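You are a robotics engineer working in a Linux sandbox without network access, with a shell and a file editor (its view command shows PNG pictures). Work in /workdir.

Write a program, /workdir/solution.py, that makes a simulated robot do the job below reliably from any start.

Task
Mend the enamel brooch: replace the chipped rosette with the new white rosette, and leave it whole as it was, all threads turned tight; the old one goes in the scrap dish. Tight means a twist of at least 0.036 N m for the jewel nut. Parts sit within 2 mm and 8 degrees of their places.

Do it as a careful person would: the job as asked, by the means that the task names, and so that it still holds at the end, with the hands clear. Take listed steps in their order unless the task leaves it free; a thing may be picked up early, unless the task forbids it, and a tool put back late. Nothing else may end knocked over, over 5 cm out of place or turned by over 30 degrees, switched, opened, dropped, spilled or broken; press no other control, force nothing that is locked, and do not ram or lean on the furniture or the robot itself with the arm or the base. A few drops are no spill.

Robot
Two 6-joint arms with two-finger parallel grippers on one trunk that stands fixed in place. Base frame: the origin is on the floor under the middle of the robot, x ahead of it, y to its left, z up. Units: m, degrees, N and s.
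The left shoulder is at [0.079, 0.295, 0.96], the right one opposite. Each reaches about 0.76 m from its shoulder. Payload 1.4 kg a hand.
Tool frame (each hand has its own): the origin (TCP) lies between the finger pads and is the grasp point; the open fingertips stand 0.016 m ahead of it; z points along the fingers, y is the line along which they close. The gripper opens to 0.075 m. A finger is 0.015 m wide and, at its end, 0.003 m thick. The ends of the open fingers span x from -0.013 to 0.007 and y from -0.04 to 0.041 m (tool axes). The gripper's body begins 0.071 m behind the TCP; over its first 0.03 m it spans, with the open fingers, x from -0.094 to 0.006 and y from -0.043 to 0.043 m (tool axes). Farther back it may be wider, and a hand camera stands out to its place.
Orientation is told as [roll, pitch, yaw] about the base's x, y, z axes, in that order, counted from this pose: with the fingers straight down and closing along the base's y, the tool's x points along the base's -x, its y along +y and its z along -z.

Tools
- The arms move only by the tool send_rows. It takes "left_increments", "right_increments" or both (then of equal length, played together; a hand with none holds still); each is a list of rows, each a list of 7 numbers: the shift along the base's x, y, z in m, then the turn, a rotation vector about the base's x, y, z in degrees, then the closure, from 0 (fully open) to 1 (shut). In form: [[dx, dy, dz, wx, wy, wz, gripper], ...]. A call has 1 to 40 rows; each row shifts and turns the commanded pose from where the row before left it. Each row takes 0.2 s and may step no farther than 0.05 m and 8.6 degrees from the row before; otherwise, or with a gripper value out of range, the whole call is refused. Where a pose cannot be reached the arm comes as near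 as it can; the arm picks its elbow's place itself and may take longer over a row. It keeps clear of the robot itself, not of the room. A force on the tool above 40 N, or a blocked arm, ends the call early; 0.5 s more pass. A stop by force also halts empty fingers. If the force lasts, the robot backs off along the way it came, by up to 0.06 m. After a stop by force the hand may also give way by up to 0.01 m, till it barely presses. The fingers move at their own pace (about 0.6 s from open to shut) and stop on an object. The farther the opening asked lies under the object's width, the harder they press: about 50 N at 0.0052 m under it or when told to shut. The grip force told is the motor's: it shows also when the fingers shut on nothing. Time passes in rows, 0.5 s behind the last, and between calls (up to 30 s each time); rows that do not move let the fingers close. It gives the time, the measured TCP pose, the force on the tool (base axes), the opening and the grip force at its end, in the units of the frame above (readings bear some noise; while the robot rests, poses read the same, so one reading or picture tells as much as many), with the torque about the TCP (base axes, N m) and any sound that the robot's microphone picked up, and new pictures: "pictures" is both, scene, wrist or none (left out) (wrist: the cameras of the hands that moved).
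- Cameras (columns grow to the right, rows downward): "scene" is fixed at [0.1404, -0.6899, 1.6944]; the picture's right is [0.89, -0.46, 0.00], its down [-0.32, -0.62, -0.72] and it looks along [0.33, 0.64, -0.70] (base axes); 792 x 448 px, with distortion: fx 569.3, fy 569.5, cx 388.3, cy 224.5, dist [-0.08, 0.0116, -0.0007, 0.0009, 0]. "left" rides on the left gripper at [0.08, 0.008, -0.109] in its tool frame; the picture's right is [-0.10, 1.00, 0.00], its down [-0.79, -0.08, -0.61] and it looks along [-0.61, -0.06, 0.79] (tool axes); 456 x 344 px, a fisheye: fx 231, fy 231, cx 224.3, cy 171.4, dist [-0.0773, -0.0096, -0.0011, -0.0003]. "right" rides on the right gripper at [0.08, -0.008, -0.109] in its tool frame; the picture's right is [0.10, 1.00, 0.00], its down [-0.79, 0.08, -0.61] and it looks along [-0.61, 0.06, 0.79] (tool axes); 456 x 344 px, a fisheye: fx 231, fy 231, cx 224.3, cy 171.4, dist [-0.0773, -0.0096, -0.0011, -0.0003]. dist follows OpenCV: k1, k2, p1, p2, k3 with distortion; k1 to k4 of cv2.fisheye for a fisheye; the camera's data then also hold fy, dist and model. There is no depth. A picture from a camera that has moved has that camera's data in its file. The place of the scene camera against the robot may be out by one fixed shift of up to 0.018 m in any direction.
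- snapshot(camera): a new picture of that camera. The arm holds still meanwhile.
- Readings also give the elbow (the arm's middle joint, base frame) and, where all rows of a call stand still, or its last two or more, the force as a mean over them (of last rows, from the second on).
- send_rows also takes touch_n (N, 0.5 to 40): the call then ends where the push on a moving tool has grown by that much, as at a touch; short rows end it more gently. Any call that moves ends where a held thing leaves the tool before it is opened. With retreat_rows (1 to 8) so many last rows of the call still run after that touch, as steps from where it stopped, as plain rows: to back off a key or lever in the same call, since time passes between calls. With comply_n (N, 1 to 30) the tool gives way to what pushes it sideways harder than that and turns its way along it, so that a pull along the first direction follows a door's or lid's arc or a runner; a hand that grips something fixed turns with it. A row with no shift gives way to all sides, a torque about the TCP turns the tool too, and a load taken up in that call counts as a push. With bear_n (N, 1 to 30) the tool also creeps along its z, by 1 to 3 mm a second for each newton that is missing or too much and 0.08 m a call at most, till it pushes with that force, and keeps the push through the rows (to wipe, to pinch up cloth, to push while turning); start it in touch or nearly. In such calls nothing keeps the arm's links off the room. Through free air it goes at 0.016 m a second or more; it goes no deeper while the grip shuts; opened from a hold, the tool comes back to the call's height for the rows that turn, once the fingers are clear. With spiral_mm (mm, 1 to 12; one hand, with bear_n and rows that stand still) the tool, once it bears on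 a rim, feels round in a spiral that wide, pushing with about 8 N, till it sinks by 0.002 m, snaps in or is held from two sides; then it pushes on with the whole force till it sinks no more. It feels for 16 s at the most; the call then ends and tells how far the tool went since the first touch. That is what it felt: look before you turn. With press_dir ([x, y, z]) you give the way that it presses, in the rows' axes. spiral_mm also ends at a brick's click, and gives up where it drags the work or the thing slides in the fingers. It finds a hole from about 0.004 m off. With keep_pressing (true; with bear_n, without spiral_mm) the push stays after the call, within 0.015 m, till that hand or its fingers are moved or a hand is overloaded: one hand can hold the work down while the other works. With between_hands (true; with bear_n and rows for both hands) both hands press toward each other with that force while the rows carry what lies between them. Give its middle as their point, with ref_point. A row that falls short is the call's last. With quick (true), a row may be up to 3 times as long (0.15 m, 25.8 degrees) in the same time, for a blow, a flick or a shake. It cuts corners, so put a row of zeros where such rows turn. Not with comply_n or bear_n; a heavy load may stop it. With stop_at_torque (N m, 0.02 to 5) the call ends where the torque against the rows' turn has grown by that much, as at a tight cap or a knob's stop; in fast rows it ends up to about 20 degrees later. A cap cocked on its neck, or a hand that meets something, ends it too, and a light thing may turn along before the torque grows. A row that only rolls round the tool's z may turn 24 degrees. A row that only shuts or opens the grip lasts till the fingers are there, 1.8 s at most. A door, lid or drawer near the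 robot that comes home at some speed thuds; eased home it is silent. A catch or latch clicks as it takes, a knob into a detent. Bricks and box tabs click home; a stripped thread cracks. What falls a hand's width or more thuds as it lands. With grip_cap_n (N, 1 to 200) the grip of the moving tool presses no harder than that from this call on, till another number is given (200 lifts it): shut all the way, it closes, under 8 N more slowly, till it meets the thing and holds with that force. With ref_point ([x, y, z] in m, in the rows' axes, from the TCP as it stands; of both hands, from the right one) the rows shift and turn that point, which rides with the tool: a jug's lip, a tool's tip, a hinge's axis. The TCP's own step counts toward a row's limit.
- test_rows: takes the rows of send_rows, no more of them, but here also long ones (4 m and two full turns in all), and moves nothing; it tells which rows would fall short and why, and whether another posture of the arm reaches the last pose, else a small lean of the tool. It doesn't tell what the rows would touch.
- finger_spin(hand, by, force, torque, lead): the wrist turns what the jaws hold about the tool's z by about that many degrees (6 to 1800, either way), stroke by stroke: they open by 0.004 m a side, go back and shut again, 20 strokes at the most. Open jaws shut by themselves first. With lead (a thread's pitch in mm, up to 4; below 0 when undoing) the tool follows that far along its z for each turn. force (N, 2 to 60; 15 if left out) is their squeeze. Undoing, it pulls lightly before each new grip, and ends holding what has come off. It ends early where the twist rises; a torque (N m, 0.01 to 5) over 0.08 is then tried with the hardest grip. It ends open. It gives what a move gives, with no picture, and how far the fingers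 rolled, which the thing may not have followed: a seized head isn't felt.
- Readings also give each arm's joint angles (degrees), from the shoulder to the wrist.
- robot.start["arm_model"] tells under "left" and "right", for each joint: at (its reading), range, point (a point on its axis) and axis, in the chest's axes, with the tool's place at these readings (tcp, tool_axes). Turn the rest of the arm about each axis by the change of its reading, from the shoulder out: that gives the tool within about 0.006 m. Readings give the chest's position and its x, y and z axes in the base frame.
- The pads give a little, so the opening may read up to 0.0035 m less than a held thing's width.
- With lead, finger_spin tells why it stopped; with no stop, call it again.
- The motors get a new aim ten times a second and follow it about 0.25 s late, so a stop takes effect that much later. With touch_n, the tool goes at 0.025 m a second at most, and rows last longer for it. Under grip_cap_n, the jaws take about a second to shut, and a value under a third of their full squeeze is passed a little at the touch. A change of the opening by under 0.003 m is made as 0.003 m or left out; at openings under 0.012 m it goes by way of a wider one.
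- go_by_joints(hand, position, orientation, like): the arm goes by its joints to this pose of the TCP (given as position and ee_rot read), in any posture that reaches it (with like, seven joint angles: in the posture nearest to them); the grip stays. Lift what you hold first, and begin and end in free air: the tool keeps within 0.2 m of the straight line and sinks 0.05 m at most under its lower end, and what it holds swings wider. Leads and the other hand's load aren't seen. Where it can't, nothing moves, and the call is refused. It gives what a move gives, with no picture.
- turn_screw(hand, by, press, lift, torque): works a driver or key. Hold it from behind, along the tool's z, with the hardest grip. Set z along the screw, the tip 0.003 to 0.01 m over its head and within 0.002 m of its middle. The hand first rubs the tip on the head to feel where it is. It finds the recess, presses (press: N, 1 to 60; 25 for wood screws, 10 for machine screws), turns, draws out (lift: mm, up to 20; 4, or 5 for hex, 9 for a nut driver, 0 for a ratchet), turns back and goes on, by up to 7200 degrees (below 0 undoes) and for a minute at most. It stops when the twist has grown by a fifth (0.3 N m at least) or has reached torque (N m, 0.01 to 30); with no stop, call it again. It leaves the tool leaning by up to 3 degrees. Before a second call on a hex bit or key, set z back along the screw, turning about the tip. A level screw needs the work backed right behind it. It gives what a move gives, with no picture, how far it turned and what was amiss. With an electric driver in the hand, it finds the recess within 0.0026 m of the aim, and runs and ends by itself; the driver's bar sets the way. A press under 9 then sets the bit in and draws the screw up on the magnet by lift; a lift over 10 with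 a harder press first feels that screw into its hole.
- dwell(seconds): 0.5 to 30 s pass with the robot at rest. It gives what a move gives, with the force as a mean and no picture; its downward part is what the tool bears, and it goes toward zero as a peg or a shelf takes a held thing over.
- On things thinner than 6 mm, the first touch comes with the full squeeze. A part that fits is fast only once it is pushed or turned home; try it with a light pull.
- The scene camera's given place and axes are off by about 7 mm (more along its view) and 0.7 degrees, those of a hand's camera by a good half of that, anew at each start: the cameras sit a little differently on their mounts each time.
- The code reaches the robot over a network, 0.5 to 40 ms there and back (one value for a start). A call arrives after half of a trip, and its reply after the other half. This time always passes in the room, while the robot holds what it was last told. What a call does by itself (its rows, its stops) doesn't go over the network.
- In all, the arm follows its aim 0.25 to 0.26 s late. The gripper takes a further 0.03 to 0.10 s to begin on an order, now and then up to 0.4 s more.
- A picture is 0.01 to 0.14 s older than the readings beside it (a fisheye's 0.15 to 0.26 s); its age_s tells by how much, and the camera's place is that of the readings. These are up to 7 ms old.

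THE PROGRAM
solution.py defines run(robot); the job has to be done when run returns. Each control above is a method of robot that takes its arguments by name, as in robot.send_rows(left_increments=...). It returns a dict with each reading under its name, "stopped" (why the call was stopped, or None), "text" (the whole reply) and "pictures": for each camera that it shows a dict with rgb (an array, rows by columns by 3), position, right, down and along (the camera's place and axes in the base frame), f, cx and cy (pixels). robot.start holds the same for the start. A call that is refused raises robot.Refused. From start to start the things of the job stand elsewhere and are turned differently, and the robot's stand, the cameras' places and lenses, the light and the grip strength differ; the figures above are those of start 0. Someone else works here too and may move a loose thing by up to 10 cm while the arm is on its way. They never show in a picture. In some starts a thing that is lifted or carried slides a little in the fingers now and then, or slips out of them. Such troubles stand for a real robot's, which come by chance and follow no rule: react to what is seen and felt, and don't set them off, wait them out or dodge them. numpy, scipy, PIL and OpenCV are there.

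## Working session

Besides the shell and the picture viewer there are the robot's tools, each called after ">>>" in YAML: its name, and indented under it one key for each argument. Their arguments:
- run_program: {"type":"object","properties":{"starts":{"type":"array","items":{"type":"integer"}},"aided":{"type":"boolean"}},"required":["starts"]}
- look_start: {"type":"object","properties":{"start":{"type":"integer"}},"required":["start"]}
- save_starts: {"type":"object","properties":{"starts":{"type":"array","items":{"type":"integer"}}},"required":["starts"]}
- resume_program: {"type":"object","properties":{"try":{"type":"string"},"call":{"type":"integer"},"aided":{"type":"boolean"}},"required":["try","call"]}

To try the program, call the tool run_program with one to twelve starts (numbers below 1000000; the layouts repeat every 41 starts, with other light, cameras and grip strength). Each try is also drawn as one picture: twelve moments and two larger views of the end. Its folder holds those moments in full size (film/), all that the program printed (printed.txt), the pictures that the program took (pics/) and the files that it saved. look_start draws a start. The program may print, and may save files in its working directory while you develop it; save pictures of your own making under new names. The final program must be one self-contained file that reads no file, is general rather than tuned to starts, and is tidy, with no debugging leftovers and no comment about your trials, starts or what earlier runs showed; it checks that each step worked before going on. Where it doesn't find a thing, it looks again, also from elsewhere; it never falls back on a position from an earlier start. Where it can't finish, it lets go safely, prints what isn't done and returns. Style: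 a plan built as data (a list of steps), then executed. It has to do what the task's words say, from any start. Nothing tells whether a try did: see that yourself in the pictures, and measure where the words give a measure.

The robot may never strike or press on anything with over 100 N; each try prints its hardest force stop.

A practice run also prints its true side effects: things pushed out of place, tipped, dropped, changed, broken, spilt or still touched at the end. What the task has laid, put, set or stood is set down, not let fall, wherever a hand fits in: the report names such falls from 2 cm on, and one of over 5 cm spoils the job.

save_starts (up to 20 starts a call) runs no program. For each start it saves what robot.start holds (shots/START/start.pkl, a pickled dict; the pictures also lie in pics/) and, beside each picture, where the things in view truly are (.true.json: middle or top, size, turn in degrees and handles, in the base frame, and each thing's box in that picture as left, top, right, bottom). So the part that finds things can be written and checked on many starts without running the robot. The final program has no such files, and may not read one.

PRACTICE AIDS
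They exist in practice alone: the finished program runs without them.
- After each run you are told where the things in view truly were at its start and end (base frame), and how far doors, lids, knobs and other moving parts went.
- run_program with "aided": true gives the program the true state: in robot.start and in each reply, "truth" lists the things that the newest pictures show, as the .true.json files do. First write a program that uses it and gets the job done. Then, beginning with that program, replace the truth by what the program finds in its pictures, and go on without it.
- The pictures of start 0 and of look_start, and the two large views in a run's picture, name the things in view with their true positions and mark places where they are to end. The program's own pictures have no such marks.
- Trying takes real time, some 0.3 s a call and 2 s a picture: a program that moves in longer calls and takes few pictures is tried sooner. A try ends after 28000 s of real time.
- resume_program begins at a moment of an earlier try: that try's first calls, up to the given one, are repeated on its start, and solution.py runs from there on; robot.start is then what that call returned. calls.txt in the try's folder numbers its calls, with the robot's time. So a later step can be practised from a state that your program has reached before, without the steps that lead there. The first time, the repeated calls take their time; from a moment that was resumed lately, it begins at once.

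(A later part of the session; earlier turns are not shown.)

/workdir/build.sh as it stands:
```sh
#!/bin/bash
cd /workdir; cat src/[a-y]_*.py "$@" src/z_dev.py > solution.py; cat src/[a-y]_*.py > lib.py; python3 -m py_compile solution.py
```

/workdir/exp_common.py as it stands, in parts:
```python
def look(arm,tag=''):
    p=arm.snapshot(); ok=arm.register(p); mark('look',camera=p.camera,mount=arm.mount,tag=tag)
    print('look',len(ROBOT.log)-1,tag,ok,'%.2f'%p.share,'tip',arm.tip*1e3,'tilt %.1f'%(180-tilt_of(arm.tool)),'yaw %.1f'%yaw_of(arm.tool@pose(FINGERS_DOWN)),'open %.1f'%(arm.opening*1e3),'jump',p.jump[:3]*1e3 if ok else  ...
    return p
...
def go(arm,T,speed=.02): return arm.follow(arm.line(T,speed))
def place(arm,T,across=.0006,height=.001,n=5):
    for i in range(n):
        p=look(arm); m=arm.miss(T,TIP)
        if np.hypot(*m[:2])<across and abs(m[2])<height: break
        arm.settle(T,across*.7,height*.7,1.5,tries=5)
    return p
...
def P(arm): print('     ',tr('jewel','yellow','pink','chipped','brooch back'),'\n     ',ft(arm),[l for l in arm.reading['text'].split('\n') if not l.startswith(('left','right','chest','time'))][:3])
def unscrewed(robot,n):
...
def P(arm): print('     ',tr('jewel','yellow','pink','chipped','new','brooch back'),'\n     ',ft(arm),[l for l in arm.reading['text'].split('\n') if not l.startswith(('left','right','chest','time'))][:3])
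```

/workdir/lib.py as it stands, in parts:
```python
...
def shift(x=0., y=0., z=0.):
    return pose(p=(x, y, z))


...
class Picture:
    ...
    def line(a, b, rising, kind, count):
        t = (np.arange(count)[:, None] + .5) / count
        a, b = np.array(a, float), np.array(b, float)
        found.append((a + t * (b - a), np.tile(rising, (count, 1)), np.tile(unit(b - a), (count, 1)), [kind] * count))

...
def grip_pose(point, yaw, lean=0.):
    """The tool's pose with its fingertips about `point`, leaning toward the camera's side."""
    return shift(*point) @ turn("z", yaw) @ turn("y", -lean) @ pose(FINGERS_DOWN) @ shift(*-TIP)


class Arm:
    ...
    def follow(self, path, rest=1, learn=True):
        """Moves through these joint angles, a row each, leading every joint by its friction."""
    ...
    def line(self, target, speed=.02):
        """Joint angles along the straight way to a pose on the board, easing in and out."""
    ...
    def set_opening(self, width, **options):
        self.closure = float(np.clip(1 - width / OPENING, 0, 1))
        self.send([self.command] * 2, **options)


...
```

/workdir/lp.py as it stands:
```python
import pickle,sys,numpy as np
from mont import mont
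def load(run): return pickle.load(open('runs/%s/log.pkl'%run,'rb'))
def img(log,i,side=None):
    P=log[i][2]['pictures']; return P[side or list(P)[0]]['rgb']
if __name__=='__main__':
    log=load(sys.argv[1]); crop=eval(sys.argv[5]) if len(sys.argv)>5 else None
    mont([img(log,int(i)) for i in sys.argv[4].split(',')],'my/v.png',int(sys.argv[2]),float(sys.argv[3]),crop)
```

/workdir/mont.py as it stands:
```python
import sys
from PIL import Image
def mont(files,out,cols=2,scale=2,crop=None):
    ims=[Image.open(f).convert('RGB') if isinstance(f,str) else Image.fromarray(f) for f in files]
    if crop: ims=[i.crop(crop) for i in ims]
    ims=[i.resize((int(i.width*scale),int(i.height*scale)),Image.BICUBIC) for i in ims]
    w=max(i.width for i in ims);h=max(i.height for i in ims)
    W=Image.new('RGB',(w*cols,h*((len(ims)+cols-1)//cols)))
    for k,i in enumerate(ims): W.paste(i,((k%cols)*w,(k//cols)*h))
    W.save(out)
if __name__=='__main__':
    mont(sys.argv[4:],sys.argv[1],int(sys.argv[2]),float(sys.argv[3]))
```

```bash
cd /workdir; sed -n '/live/,$p' runs/015_start2/printed.txt | grep -v '^      F' | cut -c1-170 | head -70
```

```text
---- live from here
look 226 turned True 0.80 tip [ 0.25 -1.46 49.55] tilt 1.2 yaw 59.7 open 12.6 jump [-0.59 -1.62 -0.57]
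      jewel [ 0 -2 55] y-53 t1 | yellow [-1 -2 42] y-75 t2 | pink [-1 -2 36] y-88 t2 | chipped [-1 -2 30] y-89 t2 | new [-40  95  11] y-80 t0 | brooch [-12  -1  33] y-90 
look 228 pull True 0.80 tip [ 0.15 -1.66 56.55] tilt 1.3 yaw 59.7 open 12.6 jump [ 0.18 -0.96 -0.86]
      jewel [ 0 -3 62] y-53 t2 | yellow [-1 -1 41] y-75 t0 | pink [-1 -1 35] y-88 t0 | chipped [-1 -1 30] y-89 t0 | new [-40  95  11] y-80 t0 | brooch [-12  -1  32] y-90 
look 230 back True 0.83 tip [-0.53 -0.94 49.25] tilt 1.5 yaw 59.7 open 12.6 jump [-0.18  0.02  0.63]
      jewel [-1 -2 55] y-52 t2 | yellow [-1 -1 42] y-75 t2 | pink [ 0 -1 36] y-90 t2 | chipped [ 0 -1 30] y-91 t2 | new [-40  95  11] y-80 t0 | brooch [-12  -1  33] y-90 
look 232  True 0.80 tip [-0.64 -1.01 49.27] tilt 1.5 yaw 59.7 open 29.6 jump [0.04 0.1  0.11]
      jewel [ 0 -1 54] y-52 t0 | yellow [ 0 -1 41] y-75 t0 | pink [ 0 -1 35] y-90 t0 | chipped [ 0  0 30] y-91 t0 | new [-40  95  11] y-80 t0 | brooch [-12  -1  32] y-90 
look 237  True 0.69 tip [-2.17  1.79 46.86] tilt 0.7 yaw -120.1 open 29.6 jump [ 0.31 -0.8   1.37]
look 240  True 0.69 tip [ 0.08  0.48 49.56] tilt 0.1 yaw -119.4 open 29.6 jump [-0.07 -0.46 -0.23]
look 243 gripped True 0.73 tip [-0.26  0.67 49.8 ] tilt 0.2 yaw -119.4 open 12.6 jump [ 0.1  -0.23 -0.15]
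      jewel [-1  0 55] y-52 t2 | yellow [-1  0 42] y-74 t2 | pink [-1  0 36] y-90 t2 | chipped [-1  0 30] y-91 t2 | new [-40  95  11] y-80 t0 | brooch [-12   0  33] y-90 
look 245 turned True 0.57 tip [-0.44 -3.01 53.08] tilt 0.4 yaw -90.3 open 13.1 jump [ 0.32 -0.11 -0.17]
      jewel [-1 -2 58] y-49 t2 | yellow [-1 -1 45] y-73 t2 | pink [ 0 -1 39] y-88 t2 | chipped [ 0 -1 34] y-89 t2 | new [-40  95  11] y-80 t0 | brooch [-12  -1  36] y-88 
look 247 turned True 0.98 tip [ 2.29 -5.97 53.39] tilt 0.5 yaw -61.3 open 12.6 jump [-1.32  0.22 -0.02]
      jewel [ 0 -3 58] y-48 t3 | yellow [ 0 -2 45] y-72 t3 | pink [ 0 -2 39] y-88 t3 | chipped [ 0 -1 34] y-88 t3 | new [-40  95  11] y-80 t0 | brooch [-11  -2  36] y-88 
look 249 turned True 0.90 tip [ 4.68 -9.13 55.12] tilt 0.7 yaw -34.2 open 0.0 jump [-1.75 -2.07  0.13]
      jewel [-5  0 56] y-66 t7 | yellow [-3  0 43] y-71 t7 | pink [-3  0 38] y-90 t7 | chipped [-2  0 32] y-91 t7 | new [-40  95  11] y-80 t0 | brooch [-13   0  34] y-90 
look 251 turned True 0.92 tip [  5.53 -10.17  51.19] tilt 0.9 yaw -3.2 open 0.0 jump [-0.34 -2.74  0.07]
      jewel [-1  0 54] y-72 t0 | yellow [-1  0 41] y-71 t0 | pink [-1  0 35] y-90 t0 | chipped [-1  0 30] y-91 t0 | new [-40  95  11] y-80 t0 | brooch [-12   0  32] y-90 
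look 253 turned True 0.92 tip [ 4.19 -8.79 48.3 ] tilt 0.9 yaw 26.6 open 0.0 jump [ 0.43 -0.35 -0.23]
      jewel [-1  0 54] y-72 t0 | yellow [-1  0 41] y-71 t0 | pink [-1  0 35] y-90 t0 | chipped [-1  0 30] y-91 t0 | new [-40  95  11] y-80 t0 | brooch [-12   0  32] y-90 
look 255 turned True 0.77 tip [ 5.14 -9.88 47.2 ] tilt 1.0 yaw 56.4 open 0.0 jump [ 0.5   0.13 -0.32]
      jewel [-1  0 54] y-73 t1 | yellow [-1  0 41] y-71 t1 | pink [-1  0 36] y-90 t1 | chipped [-1  0 30] y-91 t1 | new [-40  95  11] y-80 t0 | brooch [-12   0  32] y-90 
look 257 nut up True 0.65 tip [ 1.92 -7.83 67.71] tilt 1.0 yaw 56.4 open 0.0 jump [-0.18  0.63 -0.57]
      jewel [-1  0 54] y-73 t0 | yellow [-1  0 41] y-71 t0 | pink [-1  0 35] y-90 t0 | chipped [-1  0 30] y-91 t0 | new [-40  95  11] y-80 t0 | brooch [-12   0  32] y-90 
look 260 above True 0.84 tip [-62.05 -55.11   6.71] tilt 0.8 yaw -10.1 open 0.0 jump [2.16 1.62 1.67]
      jewel [-1  0 54] y-73 t0 | yellow [-1  0 41] y-71 t0 | pink [-1  0 35] y-90 t0 | chipped [-1  0 30] y-91 t0 | new [-40  95  11] y-80 t0 | brooch [-12   0  32] y-90 
look 262 down True 0.87 tip [-56.74 -60.74   2.61] tilt 0.9 yaw -10.1 open 0.0 jump [ 0.82  0.14 -0.18]
      jewel [-1  0 54] y-73 t0 | yellow [-1  0 41] y-71 t0 | pink [-1  0 35] y-90 t0 | chipped [-1  0 30] y-91 t0 | new [-40  95  11] y-80 t0 | brooch [-12   0  32] y-90 
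look 265 left it True 0.91 tip [-55.89 -57.37  34.8 ] tilt 1.2 yaw -10.2 open 30.1 jump [-1.48  2.32 -0.35]
      jewel [-1  0 54] y-73 t0 | yellow [-1  0 41] y-71 t0 | pink [-1  0 35] y-90 t0 | chipped [-1  0 30] y-91 t0 | new [-40  95  11] y-80 t0 | brooch [-12   0  32] y-90 
===== yellow
look 269 over yellow True 0.93 tip [ 0.5  -1.61 67.19] tilt 0.5 yaw -0.3 open 45.0 jump [-1.23 -2.76 -0.25]
      jewel [-1  0 54] y-73 t0 | yellow [-1  0 41] y-71 t0 | pink [-1  0 35] y-90 t0 | chipped [-1  0 30] y-91 t0 | new [-40  95  11] y-80 t0 | brooch [-12   0  32] y-90 
look 271  True 0.92 tip [-1.64 -0.24 36.01] tilt 0.2 yaw -0.3 open 45.0 jump [-0.44 -0.64  0.84]
look 275  True 0.91 tip [ 0.24  0.52 41.47] tilt 0.8 yaw -1.0 open 45.0 jump [-0.23  0.48 -1.35]
look 280  True 0.91 tip [ 0.43  0.05 40.97] tilt 0.8 yaw 0.3 open 45.0 jump [-0.54 -0.28 -1.42]
look 283  True 0.92 tip [-0.3  -0.51 40.61] tilt 0.5 yaw 0.3 open 45.0 jump [ 0.4  -0.72 -0.2 ]
      jewel [-1  0 54] y-73 t0 | yellow [-1  0 41] y-71 t0 | pink [-1  0 35] y-90 t0 | chipped [-1  0 30] y-91 t0 | new [-40  95  11] y-80 t0 | brooch [-12   0  32] y-90 
look 286 gripped yellow True 0.92 tip [-0.23 -0.68 40.67] tilt 0.6 yaw 0.3 open 26.4 jump [ 0.06 -0.04 -0.12]
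      jewel [ 0 -1 54] y-73 t0 | yellow [ 0 -1 41] y-57 t0 | pink [ 0 -1 35] y-90 t0 | chipped [ 0 -1 30] y-91 t0 | new [-40  95  11] y-80 t0 | brooch [-11  -1  32] y-90 
look 288 lift True 0.92 tip [-0.36 -0.62 50.83] tilt 0.2 yaw -0.1 open 26.4 jump [0.37 0.05 0.2 ]
      jewel [ 1 -2 60] y-73 t1 | yellow [ 0 -1 51] y-57 t1 | pink [ 0 -2 42] y-89 t1 | chipped [ 0 -1 36] y-91 t1 | new [-40  95  11] y-80 t0 | brooch [-11  -1  39] y-90 
look 290 lift True 0.93 tip [-0.65 -0.41 56.38] tilt 0.3 yaw -0.1 open 26.4 jump [-0.22  0.04  0.08]
      jewel [ 0 -1 66] y-73 t1 | yellow [ 0 -1 57] y-57 t1 | pink [ 0 -2 47] y-89 t1 | chipped [ 0 -1 42] y-90 t1 | new [-40  95  11] y-80 t0 | brooch [-11  -1  44] y-90 
look 292 lift True 0.95 tip [-0.67 -0.46 66.99] tilt 0.3 yaw -0.0 open 26.4 jump [-0.37 -0.24 -1.04]
      jewel [ 0 -1 76] y-73 t1 | yellow [ 0 -1 67] y-57 t1 | pink [ 0 -2 58] y-89 t1 | chipped [ 0 -1 52] y-90 t1 | new [-40  95  11] y-80 t0 | brooch [-11  -1  55] y-90 
look 296 above True 0.79 tip [45.79 93.26 31.59] tilt 1.2 yaw 0.4 open 26.2 jump [ 0.19 -2.84 -0.07]
      jewel [46 93 46] y-72 t1 | yellow [46 92 33] y-58 t1 | pink [46 92 27] y-90 t1 | chipped [46 92 22] y-90 t1 | new [-40  95  11] y-80 t0 | brooch [35 93 24] y-90 t1 
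look 298 down True 0.78 tip [46.14 93.05 31.27] tilt 0.8 yaw 0.2 open 26.2 jump [-0.7 -0.6 -1.2]
      jewel [46 92 46] y-73 t1 | yellow [46 92 33] y-59 t1 | pink [46 92 27] y-90 t1 | chipped [46 92 22] y-91 t1 | new [-40  95  11] y-80 t0 | brooch [35 92 24] y-90 t1 
look 301 left it True 0.71 tip [47.01 91.63 64.26] tilt 1.0 yaw 0.1 open 45.3 jump [-1.02 -0.99 -0.51]
      jewel [29 92 43] y-75 t25 | yellow [34 92 31] y-61 t25 | pink [36 92 26] y-89 t25 | chipped [39 92 21] y-90 t25 | new [-40  95  11] y-80 t0 | brooch [28 92 19] y-91
===== pink
look 305 over pink True 0.79 tip [ 6.04 -4.43 64.39] tilt 1.4 yaw -0.0 open 60.3 jump [-0.57 -0.19  0.07]
      jewel [29 92 43] y-75 t25 | yellow [34 92 31] y-61 t25 | pink [36 92 26] y-89 t25 | chipped [39 92 21] y-90 t25 | new [-40  95  11] y-80 t0 | brooch [28 92 19] y-91
look 307  True 0.74 tip [-3.11  1.36 26.89] tilt 0.5 yaw 0.0 open 60.3 jump [0.57 0.1  1.26]
look 313  True 0.72 tip [-0.57  0.36 35.51] tilt 0.2 yaw 0.1 open 60.3 jump [ 0.91  0.62 -0.68]
look 318  True 0.73 tip [-0.17  0.45 34.11] tilt 0.3 yaw -0.8 open 60.3 jump [ 0.21  0.75 -0.06]
      jewel [29 92 43] y-75 t25 | yellow [34 92 31] y-61 t25 | pink [36 92 26] y-89 t25 | chipped [39 92 21] y-90 t25 | new [-40  95  11] y-80 t0 | brooch [28 92 19] y-91
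look 321 gripped pink True 0.69 tip [-0.03  0.41 34.17] tilt 0.4 yaw -0.8 open 0.0 jump [-0.22  0.47 -0.06]
      jewel [29 92 43] y-75 t25 | yellow [34 92 31] y-61 t25 | pink [36 92 26] y-89 t25 | chipped [39 92 21] y-90 t25 | new [-40  95  11] y-80 t0 | brooch [28 92 19] y-91
look 323 lift True 0.70 tip [-0.5   0.18 42.7 ] tilt 0.2 yaw 0.1 open 0.0 jump [0.6  0.74 0.57]
      jewel [29 92 43] y-75 t25 | yellow [34 92 31] y-61 t25 | pink [36 92 26] y-89 t25 | chipped [39 92 21] y-90 t25 | new [-40  95  11] y-80 t0 | brooch [28 92 19] y-91
look 325 lift True 0.70 tip [-1.59  1.16 49.69] tilt 0.7 yaw -0.0 open 0.0 jump [ 0.    0.32 -0.44]
      jewel [29 92 43] y-75 t25 | yellow [34 92 31] y-61 t25 | pink [36 92 26] y-89 t25 | chipped [39 92 21] y-90 t25 | new [-40  95  11] y-80 t0 | brooch [28 92 19] y-91
look 327 lift True 0.75 tip [ 0.06  0.16 59.6 ] tilt 0.4 yaw -0.0 open 0.0 jump [-0.32 -0.12 -1.3 ]
      jewel [29 92 43] y-75 t25 | yellow [34 92 31] y-61 t25 | pink [36 92 26] y-89 t25 | chipped [39 92 21] y-90 t25 | new [-40  95  11] y-80 t0 | brooch [28 92 19] y-91
```

```bash
cd /workdir; cat >> exp_common.py <<'E'
def gq(arm,T,speed=.02): return arm.follow(arm.line(T,speed),learn=False)
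def apart(robot):
    arm=unscrewed(robot,4); P(arm)
    go(arm,shift(z=.004)@arm.tool,.002); look(arm,'pull'); P(arm)
    go(arm,shift(z=.02)@arm.tool,.005); look(arm,'nut up'); P(arm)
    def put(x,y,z,yaw,w):
        go(arm,grip_pose([x,y,.08],yaw)); go(arm,grip_pose([x,y,z+.014],yaw)); place(arm,grip_pose([x,y,z+.014],yaw),.0015,.003); P(arm)
        gq(arm,grip_pose([x,y,z-.002],yaw),.003); look(arm,'down'); P(arm)
        arm.set_opening(w); gq(arm,shift(z=.03)@arm.tool,.01); look(arm,'left it'); P(arm)
        go(arm,grip_pose([x,y,.08],yaw))
    put(-.06,-.06,.001,-10,.03)
    for name,w,z,spot in (('yellow',.045,.040,(.05,.095,.010)),('pink',.06,.0345,(-.04,.17,.010)),('chipped',.075,.0285,(.01,-.14,.007))):
        print('=====',name,len(ROBOT.log)-1)
        arm.set_opening(w); go(arm,grip_pose([0,0,.065],0)); place(arm,grip_pose([0,0,.065],0),.0015,.003); P(arm)
        T=grip_pose([0,0,z],0); gq(arm,shift(z=.002)@T,.005); place(arm,T,.0006,.0007); P(arm)
        arm.set_opening(0,grip_cap_n=15); arm.set_opening(0); look(arm,'gripped '+name); P(arm)
        for i in range(3):
            gq(arm,grip_pose([0,0,z+.009*(i+1)],0),.003); look(arm,'lift'); P(arm)
        go(arm,grip_pose([0,0,.08],0)); look(arm,'high '+name)
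        put(*spot,0 if name!='chipped' else -90,w)
    arm.set_opening(.075)
    for yaw in (-120,-60,0,60):
        go(arm,grip_pose([0,0,.06],yaw)); look(arm,'post')
    go(arm,grip_pose([0,0,.06],0)); go(arm,grip_pose([0,0,.035],0)); look(arm,'post')
    go(arm,grip_pose([0,0,.07],0)); print('END',len(ROBOT.log)-1)
    return arm
E
cat > body.py <<'E'
RESUME=('015_start2',228)
def run(robot):
    arm=apart(robot)
E
./build.sh exp_common.py body.py
```

```text
(no output)
```

>>> resume_program:
  try: "015_start2"
  call: 228
  aided: true

```text
start 2: the program crashed; ended at 532 s after 130 calls; force stops 0; side effects: fl back was pushed out of place; picture: runs/016_start2/film.png
truly, at the start (base frame, m): new white rosette middle [0.368, 0.125, 0.77], turned -80.0 degrees; pink rosette middle [0.408, 0.03, 0.794], turned -90.0 degrees; yellow rosette middle [0.408, 0.03, 0.8], turned -90.0 degrees; jewel nut middle [0.408, 0.03, 0.809], turned -90.0 degrees; chipped rosette middle [0.408, 0.03, 0.789], turned -90.0 degrees; scrap dish top [0.428, -0.13, 0.763], turned 180.0 degrees; brooch back middle [0.397, 0.03, 0.791], turned -90.0 degrees; scrap dish middle [0.428, -0.13, 0.768], turned -90.0 degrees; brooch board middle [0.408, 0.03, 0.766], turned -90.0 degrees; orange earring card middle [0.58, 0.25, 0.753], turned -85.0 degrees; brooch leaflet middle [0.652, -0.02, 0.883], turned -90.0 degrees; padded mailer middle [0.63, -0.32, 0.757], turned -88.0 degrees; purple earring card middle [0.665, 0.245, 0.753], turned -94.0 degrees
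truly, at the end (base frame, m): new white rosette middle [0.368, 0.125, 0.77], turned -80.0 degrees; pink rosette middle [0.341, 0.202, 0.778], turned 5.0 degrees; yellow rosette middle [0.457, 0.122, 0.77], turned -74.0 degrees; jewel nut middle [0.349, -0.031, 0.765], turned -122.0 degrees; chipped rosette middle [0.343, 0.201, 0.773], turned -136.0 degrees; scrap dish top [0.428, -0.13, 0.763], turned 180.0 degrees; brooch board middle [0.408, 0.03, 0.766], turned -90.0 degrees; scrap dish middle [0.428, -0.13, 0.768], turned -90.0 degrees; brooch back middle [0.332, 0.206, 0.773], turned -116.0 degrees; brooch leaflet middle [0.652, -0.02, 0.883], turned -90.0 degrees; orange earring card middle [0.58, 0.25, 0.753], turned -85.0 degrees; purple earring card middle [0.665, 0.245, 0.753], turned -94.0 degrees; scarf middle [0.464, -0.544, 0.773], its own corners [[0.435, -0.571, 0.755], [0.385, -0.63, 0.797], [0.397, -0.458, 0.75], [0.499, -0.441, 0.75]], 23% lying open; green earring card middle [0.75, 0.25, 0.753], turned -88.0 degrees; padded mailer middle [0.63, -0.32, 0.757], turned -88.0 degrees; thank you card middle [0.65, 0.375, 0.75], turned -94.0 degrees
truly, parts that move: label printer power button slides from 0 (shut) to 2 (open) mm: -0 at the start, -0 to -0 on the way, -0 at the end
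.0 cmd-q [-0.09 -0.66  1.02 -0.83  0.17 -0.2 ] []
look 354 lift True 0.61 tip [-2.59  1.78 40.64] tilt 0.9 yaw -0.1 open 0.0 jump [-0.33 -0.09 -0.35]
      jewel [-59 -61   6] y-122 t0 | yellow [49 92 11] y-74 t0 | pink [-67 172  19] y5 t13 | chipped [-65 171  14] y-136 t13 | new [-40  95  11] y-80 t0 | brooch [-76 176  14] y-116 t13 
      F [-0.8  0.9 -0.7] T [ 0.01  0.01 -0.01] grip 0.0 open 0.0 cmd-q [-0.12 -1.03  0.71 -0.97  0.13 -0.28] []
look 356 lift True 0.62 tip [-1.37  1.17 50.84] tilt 0.7 yaw -0.1 open 0.0 jump [-0.16  0.   -0.43]
      jewel [-59 -61   6] y-122 t0 | yellow [49 92 11] y-74 t0 | pink [-67 172  19] y5 t13 | chipped [-65 171  14] y-136 t13 | new [-40  95  11] y-80 t0 | brooch [-76 176  14] y-116 t13 
      F [-1.7  1.2 -1.4] T [ 0.    0.   -0.01] grip 0.1 open 0.0 cmd-q [-0.1  -1.1   1.13 -1.11  0.16 -0.29] []
look 358 high chipped True 0.61 tip [ 0.22  0.15 76.86] tilt 0.3 yaw -0.1 open 0.0 jump [-0.48  0.04 -0.15]
real 153 cpu 8 calls 359
Traceback (most recent call last):
  File "solution.py", line 793, in run
    try: _run(ROBOT)
         ~~~~^^^^^^^
  File "solution.py", line 745, in run
    arm=apart(robot)
  File "solution.py", line 736, in apart
    put(*spot,0 if name!='chipped' else -90,w)
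    ~~~^^^^^^^^^^^^^^^^^^^^^^^^^^^^^^^^^^^^^^^
  File "solution.py", line 723, in put
    go(arm,grip_pose([x,y,.08],yaw)); go(arm,grip_pose([x,y,z+.014],yaw)); place(arm,grip_pose([x,y,z+.014],yaw),.0015,.003); P(arm)
    ~~^^^^^^^^^^^^^^^^^^^^^^^^^^^^^^
  File "solution.py", line 669, in go
    def go(arm,T,speed=.02): return arm.follow(arm.line(T,speed))
                                    ~~~~~~~~~~^^^^^^^^^^^^^^^^^^^
  File "solution.py", line 580, in follow
    steps = np.diff(np.vstack([start, path]), axis=0)
                    ~~~~~~~~~^^^^^^^^^^^^^^^
ValueError: all the input array dimensions except for the concatenation axis must match exactly, but along dimension 1, the array at index 0 has size 6 and the array at index 1 has size 1
```

```bash
cd /workdir; sed -n '/live/,$p' runs/016_start2/printed.txt | grep -v '^      F' | sed 's/| new \[-40  95  11\] y-80 t0//' | cut -c1-170 | head -120
```

```text
---- live from here
look 228 pull True 0.80 tip [ 0.15 -1.66 56.55] tilt 1.3 yaw 59.7 open 12.6 jump [ 0.18 -0.96 -0.86]
      jewel [ 0 -3 62] y-53 t2 | yellow [-1 -1 41] y-75 t0 | pink [-1 -1 35] y-88 t0 | chipped [-1 -1 30] y-89 t0  | brooch [-12  -1  32] y-90 t0 
look 230 nut up True 0.75 tip [-0.4  -1.84 78.78] tilt 1.4 yaw 59.7 open 12.6 jump [-0.01 -1.1  -0.41]
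      jewel [-1 -3 84] y-53 t2 | yellow [-1 -1 41] y-75 t0 | pink [-1 -1 35] y-88 t0 | chipped [-1 -1 30] y-89 t0  | brooch [-12  -1  32] y-90 t0 
look 233  True 0.83 tip [-61.83 -58.22  12.54] tilt 0.7 yaw -10.0 open 12.6 jump [3.03 0.22 1.71]
look 236  True 0.85 tip [-60.48 -60.09  15.59] tilt 0.7 yaw -10.0 open 12.6 jump [-0.   -0.16  0.23]
      jewel [-61 -59  21] y-122 t1 | yellow [-1 -1 41] y-75 t0 | pink [-1 -1 35] y-88 t0 | chipped [-1 -1 30] y-89 t0  | brooch [-12  -1  32] y-90 t0 
look 238 down True 0.83 tip [-59.56 -61.02   2.64] tilt 0.7 yaw -10.1 open 12.6 jump [0.46 0.08 0.4 ]
      jewel [-60 -60   9] y-122 t1 | yellow [-1 -1 41] y-75 t0 | pink [-1 -1 35] y-88 t0 | chipped [-1 -1 30] y-89 t0  | brooch [-12  -1  32] y-90 t0 
look 241 left it True 0.90 tip [-58.5  -61.05  35.38] tilt 1.0 yaw -10.1 open 29.6 jump [-0.65  0.1  -0.78]
      jewel [-59 -61   6] y-122 t0 | yellow [-1 -1 41] y-75 t0 | pink [-1 -1 35] y-88 t0 | chipped [-1 -1 30] y-89 t0  | brooch [-12  -1  32] y-90 t0 
===== yellow 242
look 245  True 0.93 tip [ 1.54 -5.55 67.41] tilt 1.0 yaw -0.2 open 44.6 jump [-1.36 -2.69 -0.52]
look 247  True 0.92 tip [ 0.86 -0.96 65.95] tilt 0.2 yaw 0.0 open 44.6 jump [-0.3  -0.52 -0.02]
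      jewel [-59 -61   6] y-122 t0 | yellow [-1 -1 41] y-75 t0 | pink [-1 -1 35] y-88 t0 | chipped [-1 -1 30] y-89 t0  | brooch [-12  -1  32] y-90 t0 
look 249  True 0.92 tip [ 0.74 -0.95 42.79] tilt 0.3 yaw 0.0 open 44.6 jump [-0.16 -0.27  0.21]
look 251  True 0.92 tip [-0.06 -0.12 40.27] tilt 0.1 yaw -0.5 open 44.6 jump [0.05 0.09 0.16]
      jewel [-59 -61   6] y-122 t0 | yellow [-1 -1 41] y-75 t0 | pink [-1 -1 35] y-88 t0 | chipped [-1 -1 30] y-89 t0  | brooch [-12  -1  32] y-90 t0 
look 254 gripped yellow True 0.88 tip [-0.05 -0.1  40.36] tilt 0.1 yaw -0.4 open 27.5 jump [0.05 0.29 0.02]
      jewel [-59 -61   6] y-122 t0 | yellow [-1 -1 41] y-74 t0 | pink [-1 -1 35] y-88 t0 | chipped [-1 -1 30] y-89 t0  | brooch [-12  -1  32] y-90 t0 
look 256 lift True 0.92 tip [-0.64 -0.16 52.71] tilt 0.1 yaw 0.3 open 27.5 jump [-0.34 -0.26 -1.46]
      jewel [-59 -61   6] y-122 t0 | yellow [-1 -1 53] y-74 t0 | pink [-1 -1 35] y-88 t0 | chipped [-1 -1 30] y-89 t0  | brooch [-12  -1  32] y-90 t0 
look 258 lift True 0.93 tip [ 0.08 -0.29 59.65] tilt 0.1 yaw -0.0 open 27.5 jump [-0.19  0.    0.15]
      jewel [-59 -61   6] y-122 t0 | yellow [-1 -1 60] y-74 t0 | pink [-1 -1 35] y-88 t0 | chipped [-1 -1 30] y-89 t0  | brooch [-12  -1  32] y-90 t0 
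look 260 lift True 0.92 tip [ 0.8  -0.87 67.3 ] tilt 0.1 yaw -0.0 open 27.5 jump [-0.46 -0.36 -0.73]
      jewel [-59 -61   6] y-122 t0 | yellow [ 0 -2 68] y-74 t0 | pink [-1 -1 35] y-88 t0 | chipped [-1 -1 30] y-89 t0  | brooch [-12  -1  32] y-90 t0 
look 262 high yellow True 0.92 tip [ 1.53 -1.45 82.16] tilt 0.3 yaw -0.0 open 27.5 jump [-0.23 -0.26 -0.57]
look 265  True 0.87 tip [48.52 90.77 21.83] tilt 0.5 yaw 0.1 open 27.5 jump [ 0.18 -2.96  0.94]
look 268  True 0.84 tip [49.59 94.23 23.76] tilt 0.1 yaw -0.1 open 27.5 jump [ 0.1   0.25 -0.13]
      jewel [-59 -61   6] y-122 t0 | yellow [49 93 25] y-74 t0 | pink [-1 -1 35] y-88 t0 | chipped [-1 -1 30] y-89 t0  | brooch [-12  -1  32] y-90 t0 
look 270 down True 0.80 tip [49.82 93.12 10.07] tilt 0.5 yaw -0.0 open 27.5 jump [ 0.38 -0.96  0.27]
      jewel [-59 -61   6] y-122 t0 | yellow [49 92 11] y-74 t1 | pink [-1 -1 35] y-88 t0 | chipped [-1 -1 30] y-89 t0  | brooch [-12  -1  32] y-90 t0 
look 273 left it True 0.82 tip [47.9  92.9  38.51] tilt 0.6 yaw 0.0 open 44.6 jump [-0.33 -0.75 -0.42]
      jewel [-59 -61   6] y-122 t0 | yellow [49 92 11] y-74 t0 | pink [-1 -1 35] y-88 t0 | chipped [-1 -1 30] y-89 t0  | brooch [-12  -1  32] y-90 t0 
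===== pink 274
look 277  True 0.72 tip [-1.04 -0.98 64.36] tilt 0.2 yaw 0.0 open 59.5 jump [0.81 0.16 0.82]
      jewel [-59 -61   6] y-122 t0 | yellow [49 92 11] y-74 t0 | pink [-1 -1 35] y-88 t0 | chipped [-1 -1 30] y-89 t0  | brooch [-12  -1  32] y-90 t0 
look 279  True 0.72 tip [-0.91 -1.23 38.24] tilt 0.2 yaw 0.0 open 59.5 jump [0.82 0.09 0.07]
look 282  True 0.73 tip [-0.03  0.6  33.97] tilt 0.4 yaw -0.6 open 59.5 jump [0.09 0.68 0.05]
look 284  True 0.72 tip [-0.    0.26 33.99] tilt 0.4 yaw -0.0 open 59.5 jump [0.31 0.11 0.3 ]
      jewel [-59 -61   6] y-122 t0 | yellow [49 92 11] y-74 t0 | pink [-1 -1 35] y-88 t1 | chipped [-1 -1 30] y-89 t1  | brooch [-12  -1  32] y-90 t0 
look 287 gripped pink True 0.72 tip [-0.53  2.95 34.21] tilt 1.0 yaw -0.0 open 48.5 jump [ 0.14  1.13 -0.07]
      jewel [-59 -61   6] y-122 t0 | yellow [49 92 11] y-74 t0 | pink [ 0 -1 36] y-88 t3 | chipped [ 0 -2 30] y-88 t4  | brooch [-12  -1  33] y-90 t1 
look 289 lift True 0.72 tip [-0.59  2.93 40.31] tilt 1.1 yaw -0.0 open 48.5 jump [-0.12  0.28  0.17]
      jewel [-59 -61   6] y-122 t0 | yellow [49 92 11] y-74 t0 | pink [ 0 -1 42] y-88 t3 | chipped [ 0 -2 37] y-88 t4  | brooch [-12  -1  39] y-90 t1 
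look 291 lift True 0.72 tip [-1.    0.67 50.38] tilt 0.3 yaw -0.0 open 48.5 jump [-0.73 -0.06 -0.79]
      jewel [-59 -61   6] y-122 t0 | yellow [49 92 11] y-74 t0 | pink [-1 -3 53] y-88 t2 | chipped [-1 -4 47] y-88 t3  | brooch [-12  -3  49] y-90 t1 
look 293 lift True 0.72 tip [ 0.38 -0.14 58.77] tilt 0.3 yaw -0.0 open 48.5 jump [-0.31 -0.3  -0.12]
      jewel [-59 -61   6] y-122 t0 | yellow [49 92 11] y-74 t0 | pink [ 1 -4 61] y-88 t2 | chipped [ 1 -5 55] y-88 t3  | brooch [-11  -4  57] y-90 t1 
look 295 high pink True 0.72 tip [ 1.06 -0.48 79.22] tilt 0.2 yaw -0.0 open 48.5 jump [-0.78 -0.29 -0.67]
look 298  False 0.55 tip [-45.89 169.95  25.72] tilt 0.9 yaw -0.1 open 48.5 jump 
look 304  False 0.53 tip [-43.6  169.99  25.38] tilt 0.4 yaw -0.1 open 48.6 jump 
look 310  True 0.58 tip [-46.12 167.15  26.4 ] tilt 0.7 yaw 0.6 open 48.6 jump [ 3.47 -2.3  -1.16]
look 313  True 0.60 tip [-40.66 170.01  25.13] tilt 1.4 yaw 0.3 open 36.5 jump [0.76 0.69 0.6 ]
      jewel [-59 -61   6] y-122 t0 | yellow [49 92 11] y-74 t0 | pink [-64 168  19] y-24 t13 | chipped [-63 168  14] y-128 t13  | brooch [-73 171  14] y-108 t13 
look 315 down False 0.42 tip [-34.74 170.11  15.86] tilt 1.6 yaw 0.2 open 0.0 jump 
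      jewel [-59 -61   6] y-122 t0 | yellow [49 92 11] y-74 t0 | pink [-62 167  22] y2 t12 | chipped [-62 167  17] y-136 t12  | brooch [-72 172  17] y-116 t1 
look 318 left it True 0.75 tip [-37.12 169.31  47.02] tilt 1.7 yaw 0.1 open 59.7 jump [-0.58 -0.87 -0.25]
      jewel [-59 -61   6] y-122 t0 | yellow [49 92 11] y-74 t0 | pink [-67 172  19] y5 t13 | chipped [-65 171  14] y-136 t13  | brooch [-76 176  14] y-116 t13 
===== chipped 319
look 322  True 0.64 tip [ 1.41 -1.33 65.35] tilt 0.4 yaw 0.0 open 74.7 jump [-0.86  1.11  1.  ]
look 327  True 0.65 tip [ 0.68 -0.42 64.96] tilt 0.2 yaw 0.0 open 74.7 jump [-0.46  0.53  0.25]
      jewel [-59 -61   6] y-122 t0 | yellow [49 92 11] y-74 t0 | pink [-67 172  19] y5 t13 | chipped [-65 171  14] y-136 t13  | brooch [-76 176  14] y-116 t13 
look 329  True 0.66 tip [ 3.29 -2.12 33.02] tilt 0.7 yaw 0.0 open 74.7 jump [ 0.33 -0.42  0.5 ]
look 335  True 0.69 tip [ 1.8   0.44 30.01] tilt 0.5 yaw -0.2 open 74.7 jump [-0.24  0.41 -0.72]
look 341  True 0.72 tip [-1.32  0.88 24.19] tilt 1.2 yaw 0.0 open 74.7 jump [-0.44  0.14  0.21]
look 347  True 0.73 tip [ 0.23 -0.46 28.17] tilt 0.7 yaw 0.4 open 74.7 jump [-0.5  -0.7  -0.28]
      jewel [-59 -61   6] y-122 t0 | yellow [49 92 11] y-74 t0 | pink [-67 172  19] y5 t13 | chipped [-65 171  14] y-136 t13  | brooch [-76 176  14] y-116 t13 
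look 350 gripped chipped True 0.64 tip [ 0.45 -0.7  28.45] tilt 0.7 yaw 0.4 open 0.0 jump [-0.38 -0.16 -0.38]
      jewel [-59 -61   6] y-122 t0 | yellow [49 92 11] y-74 t0 | pink [-67 172  19] y5 t13 | chipped [-65 171  14] y-136 t13  | brooch [-76 176  14] y-116 t13 
look 352 lift True 0.63 tip [-0.27  0.29 35.74] tilt 0.2 yaw -0.2 open 0.0 jump [ 0.11  0.24 -0.11]
      jewel [-59 -61   6] y-122 t0 | yellow [49 92 11] y-74 t0 | pink [-67 172  19] y5 t13 | chipped [-65 171  14] y-136 t13  | brooch [-76 176  14] y-116 t13 
look 354 lift True 0.61 tip [-2.59  1.78 40.64] tilt 0.9 yaw -0.1 open 0.0 jump [-0.33 -0.09 -0.35]
      jewel [-59 -61   6] y-122 t0 | yellow [49 92 11] y-74 t0 | pink [-67 172  19] y5 t13 | chipped [-65 171  14] y-136 t13  | brooch [-76 176  14] y-116 t13 
look 356 lift True 0.62 tip [-1.37  1.17 50.84] tilt 0.7 yaw -0.1 open 0.0 jump [-0.16  0.   -0.43]
      jewel [-59 -61   6] y-122 t0 | yellow [49 92 11] y-74 t0 | pink [-67 172  19] y5 t13 | chipped [-65 171  14] y-136 t13  | brooch [-76 176  14] y-116 t13 
look 358 high chipped True 0.61 tip [ 0.22  0.15 76.86] tilt 0.3 yaw -0.1 open 0.0 jump [-0.48  0.04 -0.15]
real 153 cpu 8 calls 359
Traceback (most recent call last):
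  File "solution.py", line 793, in run
    try: _run(ROBOT)
         ~~~~^^^^^^^
  File "solution.py", line 745, in run
    arm=apart(robot)
  File "solution.py", line 736, in apart
    put(*spot,0 if name!='chipped' else -90,w)
    ~~~^^^^^^^^^^^^^^^^^^^^^^^^^^^^^^^^^^^^^^^
  File "solution.py", line 723, in put
    go(arm,grip_pose([x,y,.08],yaw)); go(arm,grip_pose([x,y,z+.014],yaw)); place(arm,grip_pose([x,y,z+.014],yaw),.0015,.003); P(arm)
    ~~^^^^^^^^^^^^^^^^^^^^^^^^^^^^^^
  File "solution.py", line 669, in go
    def go(arm,T,speed=.02): return arm.follow(arm.line(T,speed))
                                    ~~~~~~~~~~^^^^^^^^^^^^^^^^^^^
  File "solution.py", line 580, in follow
    steps = np.diff(np.vstack([start, path]), axis=0)
                    ~~~~~~~~~^^^^^^^^^^^^^^^
ValueError: all the input array dimensions except for the concatenation axis must match exactly, but along dimension 1, the array at index 0 has size 6 and the array at i
```

```bash
cd /workdir; python3 lp.py 016_start2 4 3.3 230,238,241,251,254,262,270,273,277,284,287,322 "(170,70,290,180)"
```

```text
(no output)
```

View /workdir/my/v.png

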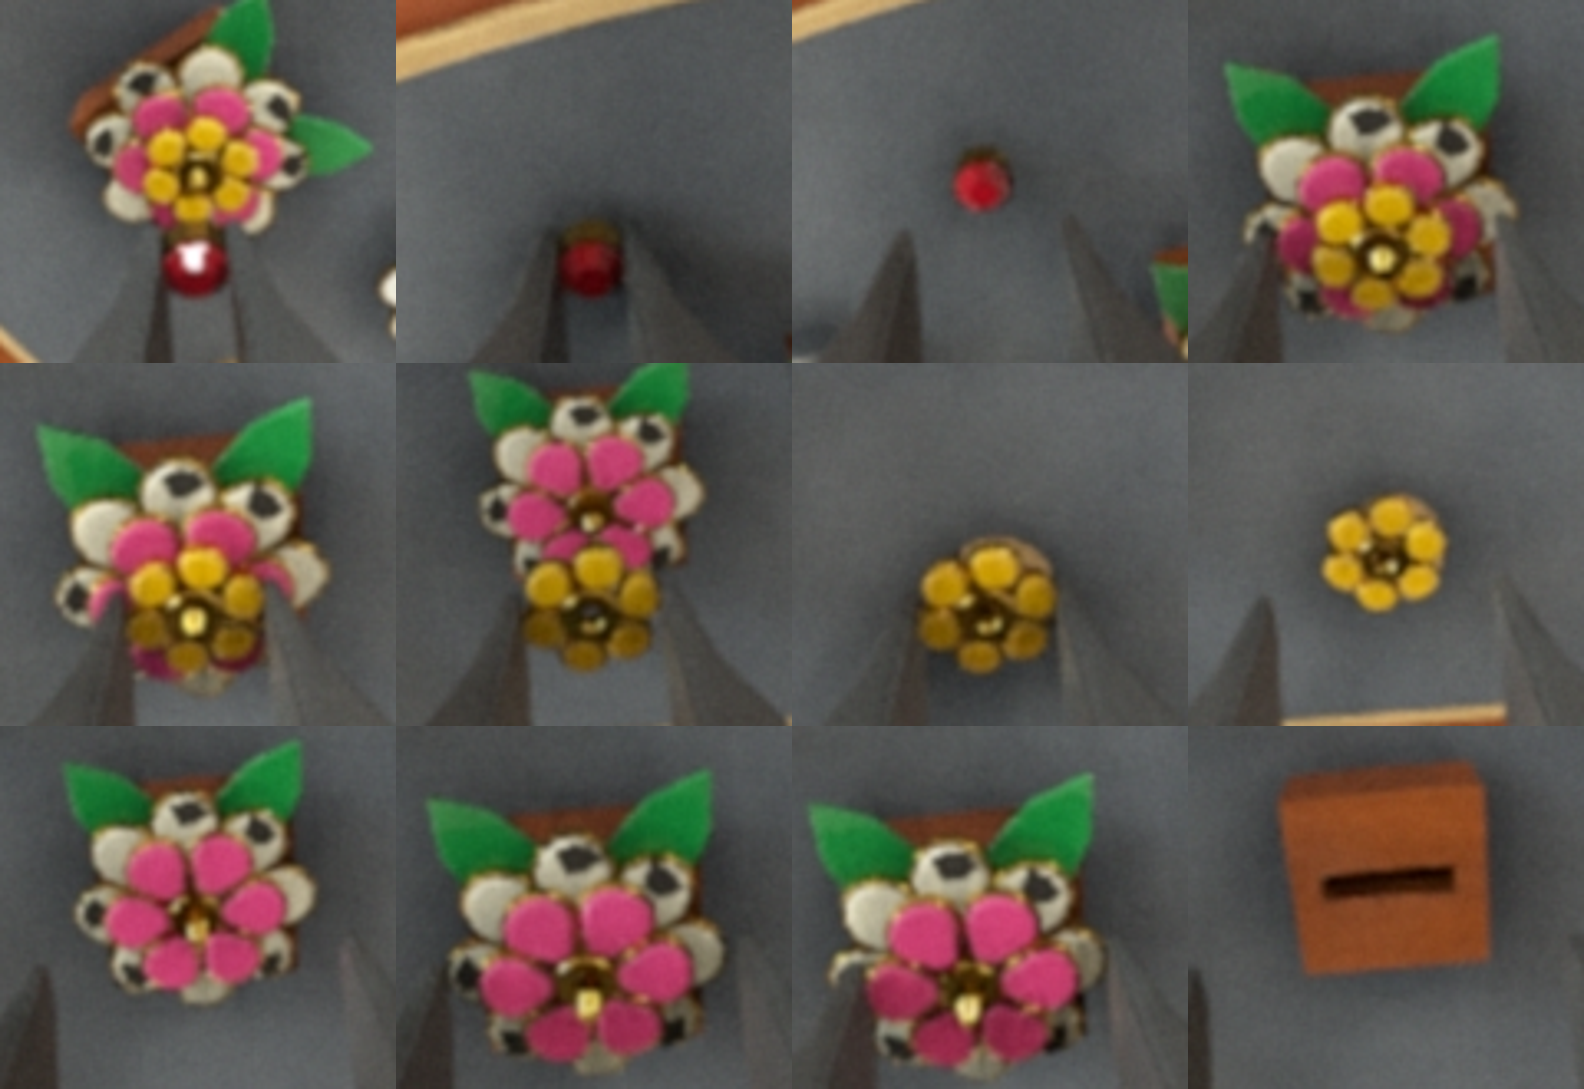

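```bash
cd /workdir; sed -i "s/('pink',.06,.0345,(-.04,.17,.010)),('chipped',.075,.0285,(.01,-.14,.007))/('pink',.06,.0365,(-.04,.17,.012)),('chipped',.075,.031,(.015,-.075,.004))/" exp_common.py
sed -i "s/RESUME=.*/RESUME=('016_start2',277)/" body.py; ./build.sh exp_common.py body.py
```

```text
(no output)
```

>>> resume_program:
  try: "016_start2"
  call: 277
  aided: true

```text
start 2: the program crashed; ended at 507 s after 55 calls; force stops 0; side effects: fl chipped is still touched; picture: runs/017_start2/film.png
truly, at the start (base frame, m): new white rosette middle [0.368, 0.125, 0.77], turned -80.0 degrees; pink rosette middle [0.408, 0.03, 0.794], turned -90.0 degrees; yellow rosette middle [0.408, 0.03, 0.8], turned -90.0 degrees; jewel nut middle [0.408, 0.03, 0.809], turned -90.0 degrees; chipped rosette middle [0.408, 0.03, 0.789], turned -90.0 degrees; scrap dish top [0.428, -0.13, 0.763], turned 180.0 degrees; brooch back middle [0.397, 0.03, 0.791], turned -90.0 degrees; scrap dish middle [0.428, -0.13, 0.768], turned -90.0 degrees; brooch board middle [0.408, 0.03, 0.766], turned -90.0 degrees; orange earring card middle [0.58, 0.25, 0.753], turned -85.0 degrees; brooch leaflet middle [0.652, -0.02, 0.883], turned -90.0 degrees; padded mailer middle [0.63, -0.32, 0.757], turned -88.0 degrees; purple earring card middle [0.665, 0.245, 0.753], turned -94.0 degrees
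truly, at the end (base frame, m): new white rosette middle [0.368, 0.125, 0.77], turned -80.0 degrees; pink rosette middle [0.367, 0.2, 0.77], turned -88.0 degrees; yellow rosette middle [0.457, 0.122, 0.77], turned -74.0 degrees; jewel nut middle [0.349, -0.031, 0.765], turned -122.0 degrees; chipped rosette middle [0.409, 0.03, 0.836], turned -89.0 degrees; scrap dish top [0.428, -0.13, 0.763], turned 180.0 degrees; brooch back middle [0.396, 0.03, 0.791], turned -90.0 degrees; brooch board middle [0.408, 0.03, 0.766], turned -90.0 degrees; scrap dish middle [0.428, -0.13, 0.768], turned -90.0 degrees; brooch leaflet middle [0.652, -0.02, 0.883], turned -90.0 degrees; orange earring card middle [0.58, 0.25, 0.753], turned -85.0 degrees; purple earring card middle [0.665, 0.245, 0.753], turned -94.0 degrees; scarf middle [0.464, -0.544, 0.773], its own corners [[0.435, -0.571, 0.755], [0.385, -0.63, 0.797], [0.397, -0.458, 0.75], [0.499, -0.441, 0.75]], 23% lying open; green earring card middle [0.75, 0.25, 0.753], turned -88.0 degrees; padded mailer middle [0.63, -0.32, 0.757], turned -88.0 degrees; thank you card middle [0.65, 0.375, 0.75], turned -94.0 degrees
truly, parts that move: label printer power button slides from 0 (shut) to 2 (open) mm: -0 at the start, -0 to -0 on the way, -0 at the end
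 
      F [ 2.2 -1.6 -0.1] T [0.01 0.03 0.03] grip 14.9 open 57.3 cmd-q [-0.04 -0.59  0.59 -0.5   0.38 -0.41] []
look 328 lift False 0.50 tip [-0.52  0.2  45.69] tilt 0.4 yaw 0.2 open 57.3 jump 
      jewel [-59 -61   6] y-122 t0 | yellow [49 92 11] y-74 t0 | pink [-41 170  11] y-88 t0 | chipped [-1  0 45] y-89 t1 | new [-40  95  11] y-80 t0 | brooch [-12   0  32] y-90 t0 
      F [ 1.8 -0.5 -0.1] T [-0.02  0.03  0.01] grip 15.1 open 57.3 cmd-q [-0.05 -0.7   0.68 -0.54  0.38 -0.41] []
look 330 lift False 0.52 tip [-2.11  0.83 53.28] tilt 0.9 yaw 0.1 open 57.3 jump 
      jewel [-59 -61   6] y-122 t0 | yellow [49 92 11] y-74 t0 | pink [-41 170  11] y-88 t0 | chipped [-2  1 52] y-89 t1 | new [-40  95  11] y-80 t0 | brooch [-12   0  32] y-90 t0 
      F [ 2.1 -1.8 -0.4] T [ 0.02  0.04 -0.04] grip 14.0 open 57.3 cmd-q [-0.1  -1.05  0.91 -1.    0.29 -0.43] []
look 332 high chipped False 0.51 tip [ 0.45 -0.75 77.93] tilt 0.3 yaw 0.1 open 57.3 jump 
real 67 cpu 7 calls 333
Traceback (most recent call last):
  File "solution.py", line 793, in run
    try: _run(ROBOT)
         ~~~~^^^^^^^
  File "solution.py", line 745, in run
    arm=apart(robot)
  File "solution.py", line 736, in apart
    put(*spot,0 if name!='chipped' else -90,w)
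    ~~~^^^^^^^^^^^^^^^^^^^^^^^^^^^^^^^^^^^^^^^
  File "solution.py", line 723, in put
    go(arm,grip_pose([x,y,.08],yaw)); go(arm,grip_pose([x,y,z+.014],yaw)); place(arm,grip_pose([x,y,z+.014],yaw),.0015,.003); P(arm)
    ~~^^^^^^^^^^^^^^^^^^^^^^^^^^^^^^
  File "solution.py", line 669, in go
    def go(arm,T,speed=.02): return arm.follow(arm.line(T,speed))
                                    ~~~~~~~~~~^^^^^^^^^^^^^^^^^^^
  File "solution.py", line 580, in follow
    steps = np.diff(np.vstack([start, path]), axis=0)
                    ~~~~~~~~~^^^^^^^^^^^^^^^
ValueError: all the input array dimensions except for the concatenation axis must match exactly, but along dimension 1, the array at index 0 has size 6 and the array at index 1 has size 1
```

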